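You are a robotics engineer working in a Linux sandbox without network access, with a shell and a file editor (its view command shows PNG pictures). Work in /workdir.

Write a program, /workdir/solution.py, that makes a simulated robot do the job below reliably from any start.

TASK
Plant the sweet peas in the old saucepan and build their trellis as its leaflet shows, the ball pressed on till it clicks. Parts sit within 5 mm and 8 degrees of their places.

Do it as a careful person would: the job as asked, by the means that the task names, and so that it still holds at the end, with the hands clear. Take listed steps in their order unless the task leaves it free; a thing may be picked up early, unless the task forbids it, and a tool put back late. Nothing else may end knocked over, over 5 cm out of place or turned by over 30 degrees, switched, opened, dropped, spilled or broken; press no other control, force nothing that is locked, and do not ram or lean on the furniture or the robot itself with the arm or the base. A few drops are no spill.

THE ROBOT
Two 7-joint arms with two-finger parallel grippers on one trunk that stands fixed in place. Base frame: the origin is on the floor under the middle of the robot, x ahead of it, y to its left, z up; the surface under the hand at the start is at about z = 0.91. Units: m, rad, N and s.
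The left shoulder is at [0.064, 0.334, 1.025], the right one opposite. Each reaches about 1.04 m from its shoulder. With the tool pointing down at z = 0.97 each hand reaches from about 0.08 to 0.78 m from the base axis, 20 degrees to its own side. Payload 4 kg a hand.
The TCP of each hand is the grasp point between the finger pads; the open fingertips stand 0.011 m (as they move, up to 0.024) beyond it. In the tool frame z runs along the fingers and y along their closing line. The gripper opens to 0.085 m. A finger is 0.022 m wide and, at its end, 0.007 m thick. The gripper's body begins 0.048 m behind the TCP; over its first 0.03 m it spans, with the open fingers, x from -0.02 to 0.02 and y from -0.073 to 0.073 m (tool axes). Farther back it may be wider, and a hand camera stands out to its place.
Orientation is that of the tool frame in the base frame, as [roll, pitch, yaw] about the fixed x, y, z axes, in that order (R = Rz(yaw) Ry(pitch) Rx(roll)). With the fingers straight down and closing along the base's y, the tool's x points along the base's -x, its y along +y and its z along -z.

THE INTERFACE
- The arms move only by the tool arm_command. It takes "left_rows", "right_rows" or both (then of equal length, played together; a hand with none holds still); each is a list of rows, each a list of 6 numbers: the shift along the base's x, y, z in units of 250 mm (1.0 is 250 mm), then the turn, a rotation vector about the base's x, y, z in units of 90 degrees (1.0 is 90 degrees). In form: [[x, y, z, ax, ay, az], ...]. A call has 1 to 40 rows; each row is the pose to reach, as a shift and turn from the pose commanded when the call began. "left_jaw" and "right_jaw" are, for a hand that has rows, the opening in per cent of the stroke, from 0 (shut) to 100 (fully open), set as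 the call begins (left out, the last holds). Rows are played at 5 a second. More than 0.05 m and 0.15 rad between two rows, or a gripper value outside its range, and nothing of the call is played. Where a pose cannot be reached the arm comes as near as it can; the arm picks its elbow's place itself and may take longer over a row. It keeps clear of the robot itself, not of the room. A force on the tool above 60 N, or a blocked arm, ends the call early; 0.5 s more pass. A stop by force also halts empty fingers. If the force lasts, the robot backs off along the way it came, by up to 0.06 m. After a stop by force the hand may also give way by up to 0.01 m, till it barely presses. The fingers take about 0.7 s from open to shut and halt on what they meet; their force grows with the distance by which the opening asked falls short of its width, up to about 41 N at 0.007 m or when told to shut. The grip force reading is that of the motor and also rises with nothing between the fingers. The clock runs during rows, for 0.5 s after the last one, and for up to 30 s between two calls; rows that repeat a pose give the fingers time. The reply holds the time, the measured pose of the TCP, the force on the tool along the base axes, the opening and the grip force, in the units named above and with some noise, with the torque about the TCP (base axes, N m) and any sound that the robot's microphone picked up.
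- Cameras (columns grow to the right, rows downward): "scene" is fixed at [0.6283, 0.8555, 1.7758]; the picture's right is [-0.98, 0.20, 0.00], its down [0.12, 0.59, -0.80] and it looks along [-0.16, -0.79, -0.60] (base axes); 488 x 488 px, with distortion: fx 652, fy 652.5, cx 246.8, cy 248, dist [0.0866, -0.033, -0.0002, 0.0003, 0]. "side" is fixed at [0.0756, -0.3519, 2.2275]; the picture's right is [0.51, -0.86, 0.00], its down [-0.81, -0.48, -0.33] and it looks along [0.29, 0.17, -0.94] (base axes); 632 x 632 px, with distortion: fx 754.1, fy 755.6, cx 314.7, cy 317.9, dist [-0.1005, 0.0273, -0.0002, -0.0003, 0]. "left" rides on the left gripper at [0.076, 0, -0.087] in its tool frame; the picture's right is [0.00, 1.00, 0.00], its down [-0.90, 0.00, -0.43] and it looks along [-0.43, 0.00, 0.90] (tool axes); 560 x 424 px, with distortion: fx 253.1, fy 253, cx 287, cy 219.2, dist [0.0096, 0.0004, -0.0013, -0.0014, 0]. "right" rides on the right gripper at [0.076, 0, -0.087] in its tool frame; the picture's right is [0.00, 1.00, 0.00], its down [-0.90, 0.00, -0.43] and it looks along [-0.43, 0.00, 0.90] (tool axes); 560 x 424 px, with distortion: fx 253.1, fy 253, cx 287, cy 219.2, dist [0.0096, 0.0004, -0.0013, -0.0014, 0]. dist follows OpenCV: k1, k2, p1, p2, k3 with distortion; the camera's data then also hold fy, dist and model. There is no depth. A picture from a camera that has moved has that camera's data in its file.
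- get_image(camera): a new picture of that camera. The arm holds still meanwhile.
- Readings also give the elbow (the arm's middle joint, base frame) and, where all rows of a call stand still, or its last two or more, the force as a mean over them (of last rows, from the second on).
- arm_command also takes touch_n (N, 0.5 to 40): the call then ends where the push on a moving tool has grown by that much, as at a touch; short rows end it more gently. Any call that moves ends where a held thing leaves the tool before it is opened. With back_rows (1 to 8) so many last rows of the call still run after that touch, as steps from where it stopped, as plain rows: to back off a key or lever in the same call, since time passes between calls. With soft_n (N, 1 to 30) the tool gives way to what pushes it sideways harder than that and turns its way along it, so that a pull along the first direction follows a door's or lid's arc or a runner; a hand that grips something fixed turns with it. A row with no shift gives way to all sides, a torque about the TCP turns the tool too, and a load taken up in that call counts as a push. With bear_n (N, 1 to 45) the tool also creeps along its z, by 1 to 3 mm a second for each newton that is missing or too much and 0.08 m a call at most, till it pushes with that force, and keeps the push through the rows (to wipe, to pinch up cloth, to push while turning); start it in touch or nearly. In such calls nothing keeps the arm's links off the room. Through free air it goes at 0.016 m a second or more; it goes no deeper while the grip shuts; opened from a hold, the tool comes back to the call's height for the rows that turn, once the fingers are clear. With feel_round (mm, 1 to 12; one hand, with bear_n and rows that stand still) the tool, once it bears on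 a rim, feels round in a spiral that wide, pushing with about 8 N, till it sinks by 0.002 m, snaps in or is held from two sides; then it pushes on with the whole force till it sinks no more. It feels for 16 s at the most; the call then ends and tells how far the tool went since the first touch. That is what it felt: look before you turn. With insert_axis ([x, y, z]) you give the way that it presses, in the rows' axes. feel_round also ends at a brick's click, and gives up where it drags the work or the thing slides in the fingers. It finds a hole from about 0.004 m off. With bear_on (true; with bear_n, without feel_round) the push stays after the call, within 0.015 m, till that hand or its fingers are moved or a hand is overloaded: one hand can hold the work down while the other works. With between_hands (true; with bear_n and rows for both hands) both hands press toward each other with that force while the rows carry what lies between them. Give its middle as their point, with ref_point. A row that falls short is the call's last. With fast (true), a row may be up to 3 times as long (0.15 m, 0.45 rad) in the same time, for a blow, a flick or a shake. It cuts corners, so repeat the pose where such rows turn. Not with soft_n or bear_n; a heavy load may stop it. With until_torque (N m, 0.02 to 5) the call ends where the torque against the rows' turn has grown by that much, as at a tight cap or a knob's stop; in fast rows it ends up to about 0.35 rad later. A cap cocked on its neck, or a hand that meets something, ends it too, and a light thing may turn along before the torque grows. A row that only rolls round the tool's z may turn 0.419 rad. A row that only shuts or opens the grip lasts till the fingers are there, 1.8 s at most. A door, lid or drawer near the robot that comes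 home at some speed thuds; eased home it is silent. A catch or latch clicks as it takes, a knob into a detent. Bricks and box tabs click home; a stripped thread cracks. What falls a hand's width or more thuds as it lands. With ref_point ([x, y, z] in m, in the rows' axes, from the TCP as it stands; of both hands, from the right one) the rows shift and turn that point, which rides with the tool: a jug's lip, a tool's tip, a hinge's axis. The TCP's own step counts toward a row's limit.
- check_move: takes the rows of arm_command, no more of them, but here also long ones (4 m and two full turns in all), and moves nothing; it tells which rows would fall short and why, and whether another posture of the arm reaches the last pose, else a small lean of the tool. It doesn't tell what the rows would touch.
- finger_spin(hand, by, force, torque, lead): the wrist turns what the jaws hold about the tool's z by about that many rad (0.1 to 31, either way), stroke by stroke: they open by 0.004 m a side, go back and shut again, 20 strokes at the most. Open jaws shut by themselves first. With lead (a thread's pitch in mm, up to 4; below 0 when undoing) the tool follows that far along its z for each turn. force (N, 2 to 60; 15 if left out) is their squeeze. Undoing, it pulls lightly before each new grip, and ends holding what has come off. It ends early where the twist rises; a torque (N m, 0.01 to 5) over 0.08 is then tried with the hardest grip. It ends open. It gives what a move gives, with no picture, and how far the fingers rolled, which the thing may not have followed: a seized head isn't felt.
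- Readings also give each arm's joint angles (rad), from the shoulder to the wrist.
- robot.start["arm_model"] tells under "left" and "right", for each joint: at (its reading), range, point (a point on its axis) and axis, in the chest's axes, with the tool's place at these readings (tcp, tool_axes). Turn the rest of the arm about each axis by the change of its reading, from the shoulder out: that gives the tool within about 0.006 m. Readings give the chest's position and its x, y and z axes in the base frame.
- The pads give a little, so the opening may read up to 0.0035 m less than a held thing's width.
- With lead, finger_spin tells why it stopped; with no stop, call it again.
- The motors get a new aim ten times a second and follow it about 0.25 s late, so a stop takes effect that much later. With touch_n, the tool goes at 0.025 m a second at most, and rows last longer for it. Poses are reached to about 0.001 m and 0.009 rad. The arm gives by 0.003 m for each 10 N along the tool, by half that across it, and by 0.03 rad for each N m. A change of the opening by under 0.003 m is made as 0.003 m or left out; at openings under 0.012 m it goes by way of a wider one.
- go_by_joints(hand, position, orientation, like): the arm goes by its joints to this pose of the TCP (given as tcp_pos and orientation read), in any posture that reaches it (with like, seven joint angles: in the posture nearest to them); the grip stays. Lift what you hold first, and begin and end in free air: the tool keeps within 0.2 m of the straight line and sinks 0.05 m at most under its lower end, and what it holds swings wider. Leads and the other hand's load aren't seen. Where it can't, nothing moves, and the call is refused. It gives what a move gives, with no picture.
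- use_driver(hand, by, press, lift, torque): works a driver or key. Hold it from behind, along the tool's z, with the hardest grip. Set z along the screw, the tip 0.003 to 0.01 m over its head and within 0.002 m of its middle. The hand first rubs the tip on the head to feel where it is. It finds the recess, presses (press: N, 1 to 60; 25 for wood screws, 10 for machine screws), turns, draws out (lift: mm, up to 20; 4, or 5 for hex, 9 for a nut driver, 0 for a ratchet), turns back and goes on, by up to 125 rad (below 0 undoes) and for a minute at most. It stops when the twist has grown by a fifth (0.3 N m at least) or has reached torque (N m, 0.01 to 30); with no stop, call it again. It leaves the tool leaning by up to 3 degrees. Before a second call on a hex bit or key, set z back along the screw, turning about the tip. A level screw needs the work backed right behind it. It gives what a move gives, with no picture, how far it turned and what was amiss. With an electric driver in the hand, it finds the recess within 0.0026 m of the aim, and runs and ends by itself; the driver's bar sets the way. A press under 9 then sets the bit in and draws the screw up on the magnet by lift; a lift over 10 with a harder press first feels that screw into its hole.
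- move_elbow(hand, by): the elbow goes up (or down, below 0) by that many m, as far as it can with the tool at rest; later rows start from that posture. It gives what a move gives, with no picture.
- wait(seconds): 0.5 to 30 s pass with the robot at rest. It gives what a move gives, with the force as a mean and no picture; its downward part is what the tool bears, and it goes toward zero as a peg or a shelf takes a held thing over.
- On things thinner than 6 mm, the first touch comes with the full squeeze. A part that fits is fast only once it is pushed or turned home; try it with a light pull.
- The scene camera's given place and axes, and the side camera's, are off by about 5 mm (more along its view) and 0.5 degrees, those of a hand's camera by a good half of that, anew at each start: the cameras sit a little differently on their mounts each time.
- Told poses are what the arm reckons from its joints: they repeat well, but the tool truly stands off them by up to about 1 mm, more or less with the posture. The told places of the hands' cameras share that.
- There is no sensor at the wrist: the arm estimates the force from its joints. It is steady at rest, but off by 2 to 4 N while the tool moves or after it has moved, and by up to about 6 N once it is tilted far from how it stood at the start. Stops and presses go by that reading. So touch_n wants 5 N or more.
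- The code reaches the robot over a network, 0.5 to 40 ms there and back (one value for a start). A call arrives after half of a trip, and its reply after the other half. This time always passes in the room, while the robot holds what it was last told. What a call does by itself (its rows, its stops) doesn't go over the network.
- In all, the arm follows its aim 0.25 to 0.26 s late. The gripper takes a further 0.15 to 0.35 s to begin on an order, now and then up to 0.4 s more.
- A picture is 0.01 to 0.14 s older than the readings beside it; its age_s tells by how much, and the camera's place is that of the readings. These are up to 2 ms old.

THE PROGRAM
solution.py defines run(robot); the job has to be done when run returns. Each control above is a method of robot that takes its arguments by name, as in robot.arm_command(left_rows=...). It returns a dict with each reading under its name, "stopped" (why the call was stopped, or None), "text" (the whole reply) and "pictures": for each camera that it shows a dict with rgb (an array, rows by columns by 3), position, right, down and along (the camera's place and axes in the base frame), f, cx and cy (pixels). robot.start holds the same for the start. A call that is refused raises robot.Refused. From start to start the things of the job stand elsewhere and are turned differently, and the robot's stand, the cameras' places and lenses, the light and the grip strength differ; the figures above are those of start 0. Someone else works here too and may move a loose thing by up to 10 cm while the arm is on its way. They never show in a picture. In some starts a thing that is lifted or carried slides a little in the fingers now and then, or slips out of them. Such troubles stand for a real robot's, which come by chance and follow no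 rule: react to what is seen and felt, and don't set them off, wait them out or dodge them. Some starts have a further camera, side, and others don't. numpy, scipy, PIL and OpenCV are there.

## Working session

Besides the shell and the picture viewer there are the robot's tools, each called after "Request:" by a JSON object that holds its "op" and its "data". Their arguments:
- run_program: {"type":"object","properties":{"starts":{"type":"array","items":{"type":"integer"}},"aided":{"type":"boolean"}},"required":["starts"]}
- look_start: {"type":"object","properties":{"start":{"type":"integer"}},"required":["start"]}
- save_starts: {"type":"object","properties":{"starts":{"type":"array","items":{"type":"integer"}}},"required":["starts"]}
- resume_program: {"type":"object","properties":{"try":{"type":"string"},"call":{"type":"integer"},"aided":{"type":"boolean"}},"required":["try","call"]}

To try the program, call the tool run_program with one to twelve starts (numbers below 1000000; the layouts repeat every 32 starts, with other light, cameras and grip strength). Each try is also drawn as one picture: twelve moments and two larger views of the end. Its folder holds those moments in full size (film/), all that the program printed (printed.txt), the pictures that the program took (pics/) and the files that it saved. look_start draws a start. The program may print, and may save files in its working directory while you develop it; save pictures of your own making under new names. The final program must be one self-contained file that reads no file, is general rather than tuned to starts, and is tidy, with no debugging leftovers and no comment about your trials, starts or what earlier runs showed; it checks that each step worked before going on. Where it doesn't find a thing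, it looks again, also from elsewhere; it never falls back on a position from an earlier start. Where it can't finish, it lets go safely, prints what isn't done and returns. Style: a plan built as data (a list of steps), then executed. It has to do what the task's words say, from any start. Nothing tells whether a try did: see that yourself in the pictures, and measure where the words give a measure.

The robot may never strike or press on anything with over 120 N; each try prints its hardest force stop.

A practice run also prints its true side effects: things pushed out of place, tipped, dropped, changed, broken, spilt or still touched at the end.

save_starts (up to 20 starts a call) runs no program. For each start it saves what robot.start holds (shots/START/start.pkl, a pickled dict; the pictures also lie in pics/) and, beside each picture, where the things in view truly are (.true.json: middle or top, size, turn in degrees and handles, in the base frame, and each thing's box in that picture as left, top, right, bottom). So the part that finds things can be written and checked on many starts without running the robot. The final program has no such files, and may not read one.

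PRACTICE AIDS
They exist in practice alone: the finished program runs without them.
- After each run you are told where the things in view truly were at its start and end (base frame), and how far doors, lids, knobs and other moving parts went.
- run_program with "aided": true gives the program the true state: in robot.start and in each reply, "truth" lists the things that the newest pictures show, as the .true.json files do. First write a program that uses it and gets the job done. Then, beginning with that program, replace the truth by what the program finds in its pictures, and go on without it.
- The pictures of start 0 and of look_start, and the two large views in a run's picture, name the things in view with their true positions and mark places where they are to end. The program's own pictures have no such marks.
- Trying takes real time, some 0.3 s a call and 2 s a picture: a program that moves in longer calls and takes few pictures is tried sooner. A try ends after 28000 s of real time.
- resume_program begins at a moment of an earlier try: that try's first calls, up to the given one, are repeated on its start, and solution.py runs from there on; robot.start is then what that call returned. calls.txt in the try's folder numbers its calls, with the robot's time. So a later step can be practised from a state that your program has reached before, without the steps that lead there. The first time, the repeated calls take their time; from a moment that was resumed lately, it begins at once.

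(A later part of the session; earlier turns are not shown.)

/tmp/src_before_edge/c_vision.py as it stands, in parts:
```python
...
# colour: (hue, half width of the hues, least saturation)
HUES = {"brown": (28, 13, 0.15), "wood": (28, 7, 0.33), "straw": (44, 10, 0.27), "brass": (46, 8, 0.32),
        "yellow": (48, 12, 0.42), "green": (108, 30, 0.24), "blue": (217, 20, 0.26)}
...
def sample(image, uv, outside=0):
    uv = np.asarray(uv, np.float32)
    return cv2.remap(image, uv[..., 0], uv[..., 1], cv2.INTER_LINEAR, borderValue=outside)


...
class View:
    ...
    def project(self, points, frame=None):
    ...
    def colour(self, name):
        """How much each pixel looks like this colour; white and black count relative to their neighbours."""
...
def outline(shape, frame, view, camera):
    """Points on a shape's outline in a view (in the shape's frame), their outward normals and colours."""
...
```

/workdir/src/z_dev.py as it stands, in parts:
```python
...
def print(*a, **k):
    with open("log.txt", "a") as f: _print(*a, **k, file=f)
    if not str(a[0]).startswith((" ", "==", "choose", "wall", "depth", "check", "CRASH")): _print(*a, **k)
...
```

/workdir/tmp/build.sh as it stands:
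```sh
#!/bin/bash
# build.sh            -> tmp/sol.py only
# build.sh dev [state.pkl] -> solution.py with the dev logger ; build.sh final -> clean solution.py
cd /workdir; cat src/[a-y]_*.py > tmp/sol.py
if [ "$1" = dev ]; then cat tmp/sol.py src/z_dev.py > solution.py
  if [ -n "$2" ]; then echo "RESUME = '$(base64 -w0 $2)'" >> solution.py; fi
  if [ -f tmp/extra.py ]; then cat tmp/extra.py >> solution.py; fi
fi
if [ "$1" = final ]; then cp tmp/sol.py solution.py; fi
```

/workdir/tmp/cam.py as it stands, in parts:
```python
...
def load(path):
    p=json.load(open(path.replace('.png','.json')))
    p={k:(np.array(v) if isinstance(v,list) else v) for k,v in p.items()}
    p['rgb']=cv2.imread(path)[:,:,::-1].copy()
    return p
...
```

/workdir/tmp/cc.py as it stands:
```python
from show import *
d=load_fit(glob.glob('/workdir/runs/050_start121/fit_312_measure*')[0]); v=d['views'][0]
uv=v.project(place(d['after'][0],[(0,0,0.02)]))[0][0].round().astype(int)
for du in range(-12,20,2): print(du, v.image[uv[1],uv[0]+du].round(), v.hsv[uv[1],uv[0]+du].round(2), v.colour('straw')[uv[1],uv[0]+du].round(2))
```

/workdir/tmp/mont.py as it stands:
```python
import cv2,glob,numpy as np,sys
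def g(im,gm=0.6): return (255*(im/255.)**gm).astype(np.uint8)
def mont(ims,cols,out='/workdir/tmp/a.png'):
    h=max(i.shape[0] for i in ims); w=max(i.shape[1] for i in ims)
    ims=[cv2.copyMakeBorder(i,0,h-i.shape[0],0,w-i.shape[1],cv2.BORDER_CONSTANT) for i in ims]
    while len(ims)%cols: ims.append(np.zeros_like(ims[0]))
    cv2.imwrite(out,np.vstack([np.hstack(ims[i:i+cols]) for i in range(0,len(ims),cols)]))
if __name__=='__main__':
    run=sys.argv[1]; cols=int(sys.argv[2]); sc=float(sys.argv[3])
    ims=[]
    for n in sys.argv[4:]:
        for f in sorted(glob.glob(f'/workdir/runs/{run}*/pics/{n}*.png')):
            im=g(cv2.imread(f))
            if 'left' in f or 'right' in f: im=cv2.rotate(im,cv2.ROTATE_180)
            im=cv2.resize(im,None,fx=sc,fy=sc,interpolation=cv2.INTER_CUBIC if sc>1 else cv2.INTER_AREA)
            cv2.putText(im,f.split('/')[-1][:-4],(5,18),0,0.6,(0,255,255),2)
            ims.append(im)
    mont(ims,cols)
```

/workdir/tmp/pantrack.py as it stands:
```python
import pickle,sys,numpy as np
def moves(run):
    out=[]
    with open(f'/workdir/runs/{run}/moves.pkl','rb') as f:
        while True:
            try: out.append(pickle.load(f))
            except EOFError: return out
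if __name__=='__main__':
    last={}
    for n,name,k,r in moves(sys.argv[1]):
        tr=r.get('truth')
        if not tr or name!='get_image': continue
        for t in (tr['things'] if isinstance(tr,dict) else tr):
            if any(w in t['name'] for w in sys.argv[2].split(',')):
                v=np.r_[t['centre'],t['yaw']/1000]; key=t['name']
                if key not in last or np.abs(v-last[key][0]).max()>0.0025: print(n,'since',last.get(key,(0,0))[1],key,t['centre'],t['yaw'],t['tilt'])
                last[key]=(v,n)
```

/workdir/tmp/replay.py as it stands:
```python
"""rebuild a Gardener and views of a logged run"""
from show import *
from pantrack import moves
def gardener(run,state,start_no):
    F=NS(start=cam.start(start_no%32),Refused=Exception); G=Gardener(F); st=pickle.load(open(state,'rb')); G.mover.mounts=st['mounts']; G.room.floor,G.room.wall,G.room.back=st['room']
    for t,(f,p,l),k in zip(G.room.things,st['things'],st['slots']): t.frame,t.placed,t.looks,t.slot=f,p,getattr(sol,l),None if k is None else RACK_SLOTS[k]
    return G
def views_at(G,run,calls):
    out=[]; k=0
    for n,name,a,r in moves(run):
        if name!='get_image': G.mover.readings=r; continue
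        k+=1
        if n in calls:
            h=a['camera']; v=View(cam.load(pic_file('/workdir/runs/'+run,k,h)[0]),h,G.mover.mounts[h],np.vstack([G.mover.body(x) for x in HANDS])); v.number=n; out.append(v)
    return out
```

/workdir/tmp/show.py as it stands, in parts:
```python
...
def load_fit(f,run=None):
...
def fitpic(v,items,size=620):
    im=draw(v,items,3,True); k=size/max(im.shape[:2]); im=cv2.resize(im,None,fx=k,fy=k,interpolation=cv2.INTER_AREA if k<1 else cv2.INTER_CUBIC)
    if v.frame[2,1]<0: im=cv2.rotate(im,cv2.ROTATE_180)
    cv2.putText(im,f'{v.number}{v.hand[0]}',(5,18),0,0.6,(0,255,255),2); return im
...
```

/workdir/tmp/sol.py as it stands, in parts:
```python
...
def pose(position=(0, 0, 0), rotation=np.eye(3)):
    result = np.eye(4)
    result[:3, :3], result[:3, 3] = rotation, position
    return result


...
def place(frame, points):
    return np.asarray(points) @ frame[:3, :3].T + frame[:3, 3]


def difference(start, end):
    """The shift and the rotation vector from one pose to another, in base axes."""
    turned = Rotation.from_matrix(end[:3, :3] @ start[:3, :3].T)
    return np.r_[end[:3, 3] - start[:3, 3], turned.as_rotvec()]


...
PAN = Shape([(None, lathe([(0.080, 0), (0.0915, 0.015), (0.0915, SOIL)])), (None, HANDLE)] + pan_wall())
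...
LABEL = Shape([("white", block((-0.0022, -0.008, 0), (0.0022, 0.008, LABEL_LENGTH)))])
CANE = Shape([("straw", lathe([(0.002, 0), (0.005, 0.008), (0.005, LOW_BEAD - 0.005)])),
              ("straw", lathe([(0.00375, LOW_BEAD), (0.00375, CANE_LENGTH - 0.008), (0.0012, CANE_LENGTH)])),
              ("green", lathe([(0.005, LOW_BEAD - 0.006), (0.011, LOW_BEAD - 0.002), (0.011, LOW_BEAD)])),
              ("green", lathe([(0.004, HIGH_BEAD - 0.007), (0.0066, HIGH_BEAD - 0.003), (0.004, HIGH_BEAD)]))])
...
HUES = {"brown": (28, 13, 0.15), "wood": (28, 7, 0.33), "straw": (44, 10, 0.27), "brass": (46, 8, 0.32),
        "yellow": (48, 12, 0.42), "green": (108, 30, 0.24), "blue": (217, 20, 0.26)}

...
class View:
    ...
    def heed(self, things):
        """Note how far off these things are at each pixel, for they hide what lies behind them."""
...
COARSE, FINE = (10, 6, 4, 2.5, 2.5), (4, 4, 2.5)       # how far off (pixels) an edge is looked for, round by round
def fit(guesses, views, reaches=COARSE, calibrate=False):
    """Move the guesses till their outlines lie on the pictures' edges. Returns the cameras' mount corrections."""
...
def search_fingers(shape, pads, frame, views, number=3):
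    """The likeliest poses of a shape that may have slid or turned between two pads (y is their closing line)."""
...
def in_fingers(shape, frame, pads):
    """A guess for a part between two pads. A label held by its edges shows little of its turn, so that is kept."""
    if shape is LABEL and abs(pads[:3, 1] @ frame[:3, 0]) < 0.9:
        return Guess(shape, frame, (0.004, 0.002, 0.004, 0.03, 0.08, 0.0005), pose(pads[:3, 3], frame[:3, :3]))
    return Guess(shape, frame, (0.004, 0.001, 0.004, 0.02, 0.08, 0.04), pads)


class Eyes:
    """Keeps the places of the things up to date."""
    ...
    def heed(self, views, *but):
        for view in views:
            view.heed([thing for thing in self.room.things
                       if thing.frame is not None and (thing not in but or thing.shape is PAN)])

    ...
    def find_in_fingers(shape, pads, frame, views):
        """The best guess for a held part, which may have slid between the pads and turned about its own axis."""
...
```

```bash
cd /workdir/tmp; sed -i 's/"straw": (44, 10, 0.27)/"straw": (47, 12, 0.27)/' ../src/c_vision.py; bash build.sh; cat > hs2.py <<'EOF'
from show import *
import re,sys
from multiprocessing import Pool
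def job(f):
    try: d=load_fit(f)
    except Exception as x: return None
    out=[]; sh=d['shapes'][0]
    for v in d['views']:
        pts,nr,col=outline(sh,d['after'][0],v,v.frame)
        if len(pts)<30: continue
        uv=v.project(place(d['after'][0],pts))[0]-3*nr; h=sample(v.hsv,[uv])[0]; l=sample(v.colour(col[0]),[uv])[0]
        out.append((d['before'][0][0],f,np.r_[np.percentile(h[:,0],[25,75]),np.percentile(h[:,1],25),l.mean()]))
    return out
if __name__=='__main__':
    jobs=[]
    for log in sorted(glob.glob('/workdir/runs/04[2-8]_*/log.txt')+glob.glob('/workdir/runs/050_*/log.txt')+glob.glob('/workdir/runs/03[4-9]_*/log.txt')):
        L=open(log).read()
        for s in ('BALL','DOME','BLUE_HOOP'):
            jobs+=[log[:-7]+f'fit_{m.group(1)}.pkl' for m in re.finditer(r'fit (\d+_measure_\d+): '+s,L)][1:2]
    with Pool(2) as p: R=[x for r in p.map(job,jobs) if r for x in r]
    for s in ('BALL','DOME','BLUE_HOOP'):
        H=np.array([r[2] for r in R if r[0]==s]); print(s,len(H)); print(np.percentile(H,[0,5,50,95,100],axis=0).round(2))
EOF
OMP_NUM_THREADS=1 OPENBLAS_NUM_THREADS=1 timeout 560 python3 hs2.py; cat > cc2.py <<'EOF'
from replay import *
for run,tags in (('050_start121',['260','288','312']),('050_start122',['183','186','197'])):
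  for t in tags:
    d=load_fit(glob.glob(f'/workdir/runs/{run}/fit_{t}_measure*')[0]); fr,piv=d['before'][0][1],d['before'][0][3]
    if d['shapes'][0] is LABEL: piv=pose(piv[:3,3],fr[:3,:3])
    g=Eyes.find_in_fingers(d['shapes'][0],piv,fr,d['views']); print(run,t,np.round(difference(fr,g.frame)*([1000]*3+[57.3]*3),1),np.round(g.match),g.count)
EOF
python3 cc2.py
```

```text
BALL 80
[[38.61 42.01  0.06  0.62]
 [40.4  42.33  0.38  0.72]
 [42.55 44.86  0.55  0.94]
 [44.62 46.24  0.65  1.  ]
 [46.41 48.99  0.7   1.  ]]
DOME 146
[[ 99.15 102.56   0.32   0.87]
 [101.42 104.3    0.34   0.93]
 [103.91 106.31   0.39   0.98]
 [105.85 109.2    0.42   1.  ]
 [108.36 110.89   0.43   1.  ]]
BLUE_HOOP 146
[[211.4  215.32   0.34   0.87]
 [214.49 215.78   0.48   0.98]
 [215.46 216.46   0.53   1.  ]
 [215.99 217.27   0.55   1.  ]
 [216.17 217.48   0.57   1.  ]]
050_start121 260 [-0.3 -0.1 -0.2 -0.3  0.2  0. ] [ 29. 239.] [149, 293]
050_start121 288 [-0.1  0.1 -0.1  0.3 -0.1  0. ] [ 38. 223.] [141, 292]
050_start121 312 [ 0.   0.9  2.5  5.4 -1.9  0.1] [ 64. 215.] [190, 277]
050_start122 183 [ -3.6  -0.3   5.7  -0.6   0.4 -30. ] [ 56. 100.] [131, 126]
050_start122 186 [ -3.1   0.4   6.4   1.    0.  -24. ] [96. 79.] [105, 99]
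050_start122 197 [  2.9  -0.6  -0.4   0.1  -0.1 -24. ] [80. 76.] [86, 91]
```

```bash
cd /workdir/tmp; grep -E "fit 260_best" ../runs/050_start121/log.txt | cut -c1-120; cat > cc3.py <<'EOF'
from replay import *
import mont
run='050_start121'
f=sorted(glob.glob(f'/workdir/runs/{run}/fit_260_best_of*'))[0]
d=load_fit(f); fr,piv=d['before'][0][1],d['before'][0][3]; V=d['views']
g=Eyes.find_in_fingers(CANE,piv,fr,V); print(np.round(difference(fr,g.frame)*([1000]*3+[57.3]*3),1),np.round(g.match),g.count)
s=in_fingers(CANE,fr,piv); fit([s],V,FINE); print('still',np.round(difference(fr,s.frame)*([1000]*3+[57.3]*3),1),np.round(s.match),s.count)
for c in search_fingers(CANE,piv,fr,V):
    h=in_fingers(CANE,c,piv); fit([h],V); print(np.round(difference(fr,h.frame)*([1000]*3+[57.3]*3),1),np.round(h.match),h.count)
mont.mont([fitpic(V[0],[(CANE,fr)],500),fitpic(V[0],[(CANE,g.frame)],500),cv2.cvtColor((V[0].colour('straw')*255).astype(np.uint8),cv2.COLOR_GRAY2BGR),V[0].image.clip(0,255).astype(np.uint8)[:,:,::-1].copy()],4)
EOF
python3 cc3.py
```

```text
  fit 260_best_of_115: CANE [-0.6 -1.5 0.5|-1.2 0.5 0.1] 39/161,195/288
  fit 260_best_of_116: CANE [-0.4 -1.4 2.5|-0.8 0.3 0.1] 46/194,175/265
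  fit 260_best_of_117: CANE [-0.5 -1.5 0.3|-0.9 0.4 0.1] 51/230,168/277
  fit 260_best_of_118: CANE [-0.5 -1.3 -0.4|-0.7 0.2 0.1] 49/226,166/270
  fit 260_best_of_119: CANE [-0.4 -1.3 0.3|-0.6 0.1 0.1] 45/216,165/276
  fit 260_best_of_120: CANE [-2.2 -4.0 0.5|-3.7 2.5 0.1] 30/160,236/294
  fit 260_best_of_121: CANE [-1.7 -3.2 -2.3|-1.9 1.1 0.1] 28/150,240/291
  fit 260_best_of_122: CANE [-0.7 -1.9 1.3|-1.3 0.6 0.1] 14/53,165/248
[-6.5 -9.5  0.7 -4.3  2.9  0.1] [ 25. 238.] [147, 290]
still [-0.8 -1.5  0.2 -1.3  0.7  0.1] [ 44. 205.] [152, 288]
[-3.4 -5.5  1.9 -0.6  0.1  0. ] [ 17. 190.] [162, 273]
[-6.5 -9.5  0.7 -4.3  2.9  0.1] [ 25. 238.] [147, 290]
[ 0.1 -0.8  0.3  1.8 -1.7 -0. ] [ 29. 182.] [149, 267]
```

View /workdir/tmp/a.png

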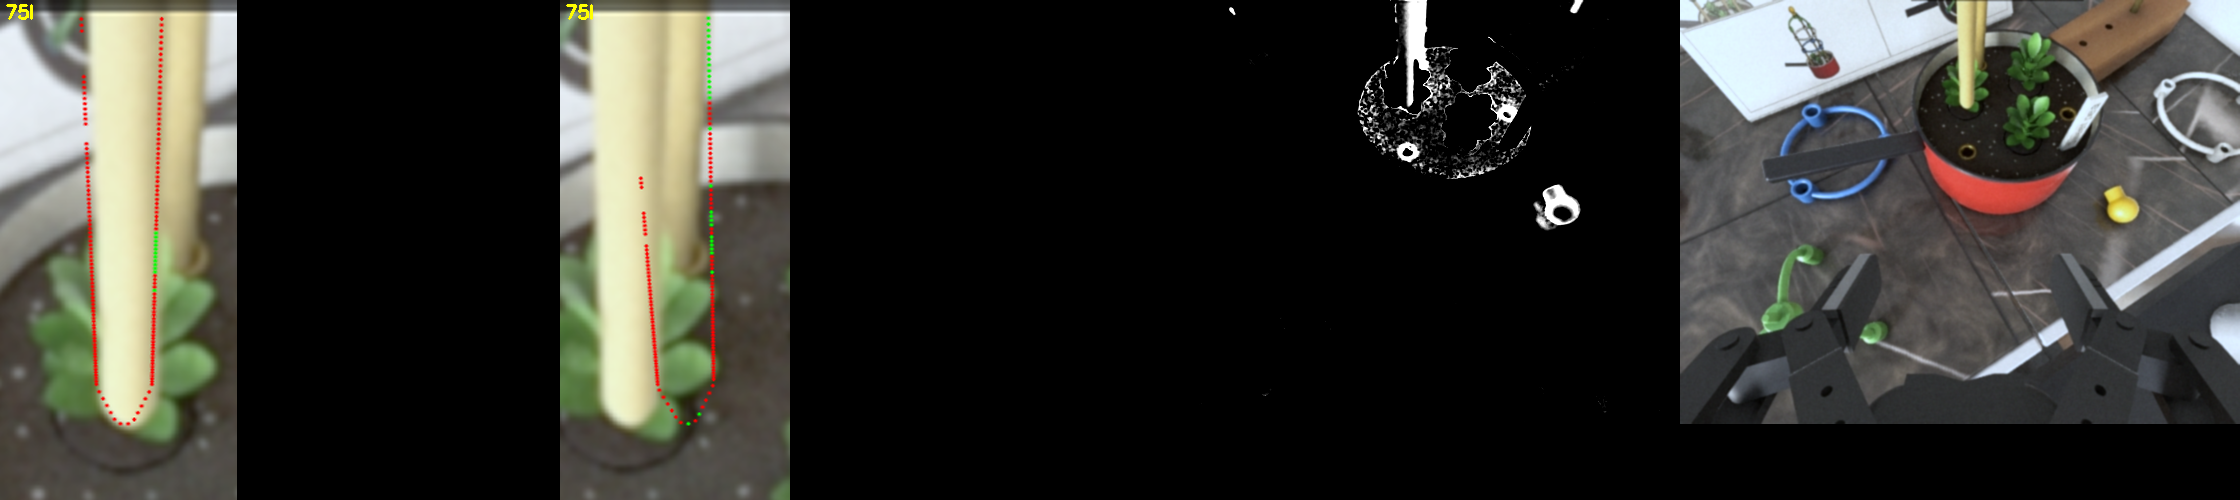

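```bash
cd /workdir/tmp; cat > hs3.py <<'EOF'
from show import *
import re,sys
from multiprocessing import Pool
VAR=[(44,10,0.27),(47,12,0.27),(50,15,0.27),(52,17,0.25)]
def mid(F): p=place(F,CANE.cloud); return (p.min(0)+p.max(0))[:2]/2
def job(a):
    f,f0,err=a
    try: d=load_fit(f); d0=pickle.load(open(f0,'rb'))
    except Exception as x: return None
    true=mid(d['after'][0])-err; fr,piv=d0['before'][0][1],d0['before'][0][3]; V=d['views']; out=[]
    for v in V: v.heed(d['known']+[NS(shape=PAN,frame=b[1]) for b in d['before'][1:2]])
    for var in VAR:
        sol.HUES['straw']=var
        for v in V: v.maps={}
        g=Eyes.find_in_fingers(CANE,piv,fr,V); fit([g],V,FINE)
        out.append((1000*np.linalg.norm(mid(g.frame)-true),min(m/max(c,1) for m,c in zip(g.match,g.count)),g.share))
    return f,out
if __name__=='__main__':
    jobs=[]
    for log in sorted(glob.glob('/workdir/runs/046_*/log.txt')+glob.glob('/workdir/runs/050_*/log.txt')):
        L=open(log).read(); k=0
        for m in re.finditer(r'fit ((\d+)_measure_(\d+)): CANE.*\n  grip #\d+ .*err\[(\S+) (\S+) .*true z\[([\d.]+),',L):
            b=sorted(glob.glob(log[:-7]+f'fit_{m.group(2)}_best_of_*'),key=lambda s:int(s.split('_')[-1][:-4])); k+=1
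            if b and (k%2 or '121' in log): jobs.append((log[:-7]+f'fit_{m.group(1)}.pkl',b[0],np.array([float(m.group(4)),float(m.group(5))])/1000))
    print(len(jobs))
    with Pool(2) as p: R=[r for r in p.map(job,jobs) if r]
    for name,sel in (('others',[r for r in R if '121' not in r[0]]),('121',[r for r in R if '121' in r[0]])):
        A=np.array([r[1] for r in sel]); print(name,len(A))
        for k,var in enumerate(VAR): print(var,'err',np.percentile(A[:,k,0],[50,90,100]).round(1),'worse view',np.percentile(A[:,k,1],[0,10,50]).round(2),'share',A[:,k,2].mean().round(3))
EOF
OMP_NUM_THREADS=1 OPENBLAS_NUM_THREADS=1 timeout 570 python3 hs3.py
```

```text
111
others 81
(44, 10, 0.27) err [0.8 1.3 2.2] worse view [0.45 0.64 0.82] share 0.804
(47, 12, 0.27) err [0.7 1.4 2.2] worse view [0.45 0.69 0.83] share 0.81
(50, 15, 0.27) err [0.8 1.4 2.2] worse view [0.44 0.69 0.83] share 0.812
(52, 17, 0.25) err [0.7 1.3 2.2] worse view [0.44 0.7  0.83] share 0.812
121 30
(44, 10, 0.27) err [ 1.2 12.  15.2] worse view [0.04 0.08 0.55] share 0.643
(47, 12, 0.27) err [ 1.1 10.4 20.1] worse view [0.19 0.26 0.6 ] share 0.663
(50, 15, 0.27) err [ 1.2  7.4 10.8] worse view [0.03 0.23 0.6 ] share 0.67
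(52, 17, 0.25) err [ 1.   2.  11.2] worse view [0.18 0.44 0.65] share 0.688
```

```bash
cd /workdir/tmp; sed -i 's/^VAR=.*/VAR=[(52,17,0.25),(55,20,0.25),(55,20,0.2),(53,17,0.2)]/' hs3.py; cat >> hs3.py <<'EOF'
    for f,o in R:
        if '121' in f and max(x[0] for x in o)>2: print(f[-22:],np.round(o,2).tolist())
EOF
OMP_NUM_THREADS=1 OPENBLAS_NUM_THREADS=1 timeout 570 python3 hs3.py; sed -i 's/312_measure/260_measure/; s/range(-12,20,2)/range(-24,0,2)/' cc.py; python3 cc.py
```

```text
111
others 81
(52, 17, 0.25) err [0.7 1.3 2.2] worse view [0.44 0.7  0.83] share 0.812
(55, 20, 0.25) err [0.7 1.3 2.2] worse view [0.46 0.71 0.83] share 0.813
(55, 20, 0.2) err [0.7 1.3 2.2] worse view [0.45 0.68 0.82] share 0.807
(53, 17, 0.2) err [0.7 1.3 2.2] worse view [0.45 0.69 0.83] share 0.811
121 30
(52, 17, 0.25) err [ 1.   2.  11.2] worse view [0.18 0.44 0.65] share 0.688
(55, 20, 0.25) err [1.1 2.1 9.3] worse view [0.21 0.45 0.67] share 0.698
(55, 20, 0.2) err [1.  1.9 2.5] worse view [0.5  0.57 0.68] share 0.707
(53, 17, 0.2) err [ 1.1  2.  11.5] worse view [0.2  0.51 0.7 ] share 0.704
it_237_measure_121.pkl [[2.37, 0.75, 0.77], [2.36, 0.75, 0.77], [2.47, 0.75, 0.77], [2.54, 0.74, 0.77]]
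it_260_measure_123.pkl [[1.85, 0.47, 0.59], [2.09, 0.56, 0.63], [2.05, 0.59, 0.64], [1.96, 0.57, 0.64]]
it_288_measure_163.pkl [[6.83, 0.2, 0.52], [8.25, 0.26, 0.56], [0.94, 0.57, 0.66], [0.96, 0.38, 0.61]]
it_302_measure_183.pkl [[11.17, 0.18, 0.48], [9.35, 0.21, 0.5], [0.96, 0.5, 0.6], [11.52, 0.2, 0.5]]
it_340_measure_250.pkl [[1.97, 0.44, 0.56], [2.01, 0.45, 0.56], [2.15, 0.5, 0.58], [2.12, 0.51, 0.59]]
-24 [ 81. 126.  58.] [99.32  0.54  0.49] 0.0
-22 [131. 166.  93.] [88.54  0.44  0.65] 0.0
-20 [199. 207. 142.] [67.32  0.32  0.81] 0.0
-18 [227. 234. 172.] [66.57  0.26  0.92] 0.0
-16 [228. 235. 173.] [66.96  0.26  0.92] 0.0
-14 [226. 227. 161.] [60.4   0.29  0.89] 0.2
-12 [215. 207. 140.] [52.89  0.35  0.84] 0.9
-10 [192. 179. 115.] [49.65  0.4   0.75] 1.0
-8 [156. 146.  93.] [50.47  0.41  0.61] 1.0
-6 [102. 110.  63.] [69.27  0.43  0.43] 0.0
-4 [58. 86. 36.] [93.83  0.58  0.34] 0.0
-2 [60. 95. 46.] [101.86   0.52   0.37] 0.0
```

```bash
cd /workdir; sed -i 's/"straw": (47, 12, 0.27)/"straw": (55, 20, 0.2)/; s/"yellow": (48, 12, 0.42)/"yellow": (51, 15, 0.4)/' src/c_vision.py; bash tmp/build.sh dev; awk 'length>120' tmp/sol.py | wc -l; cd tmp; OMP_NUM_THREADS=1 timeout 500 python3 hs2.py | head -7; grep -E "^choose|^Step|slipped" ../runs/050_start114/log.txt | tail -6
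```

```text
0
BALL 80
[[38.61 42.01  0.06  0.63]
 [40.4  42.33  0.38  0.74]
 [42.55 44.86  0.55  0.96]
 [44.62 46.24  0.65  1.  ]
 [46.41 48.99  0.7   1.  ]]
DOME 146
choose white hoop right aside False leeway 0 w 0.007 tilt 20 az 150 above 1 at [ 0.3419 -0.2861  0.9098]
choose dome right aside False leeway 0 w 0.007 tilt 45 az 180 above 0 at [0.3172 0.1271 0.91  ]
Step 'set the dome on the canes': the dome has slid in the fingers.
Step 'set the dome on the canes': the dome cannot be put there as it is held.
choose dome right aside False leeway 0 w 0.007 tilt 45 az 180 above 0 at [ 0.3219 -0.2465  0.91  ]
choose ball right aside False leeway 0 w 0.03 tilt 88 az 0 above 1 at [ 0.5968 -0.3154  0.925 ]
```

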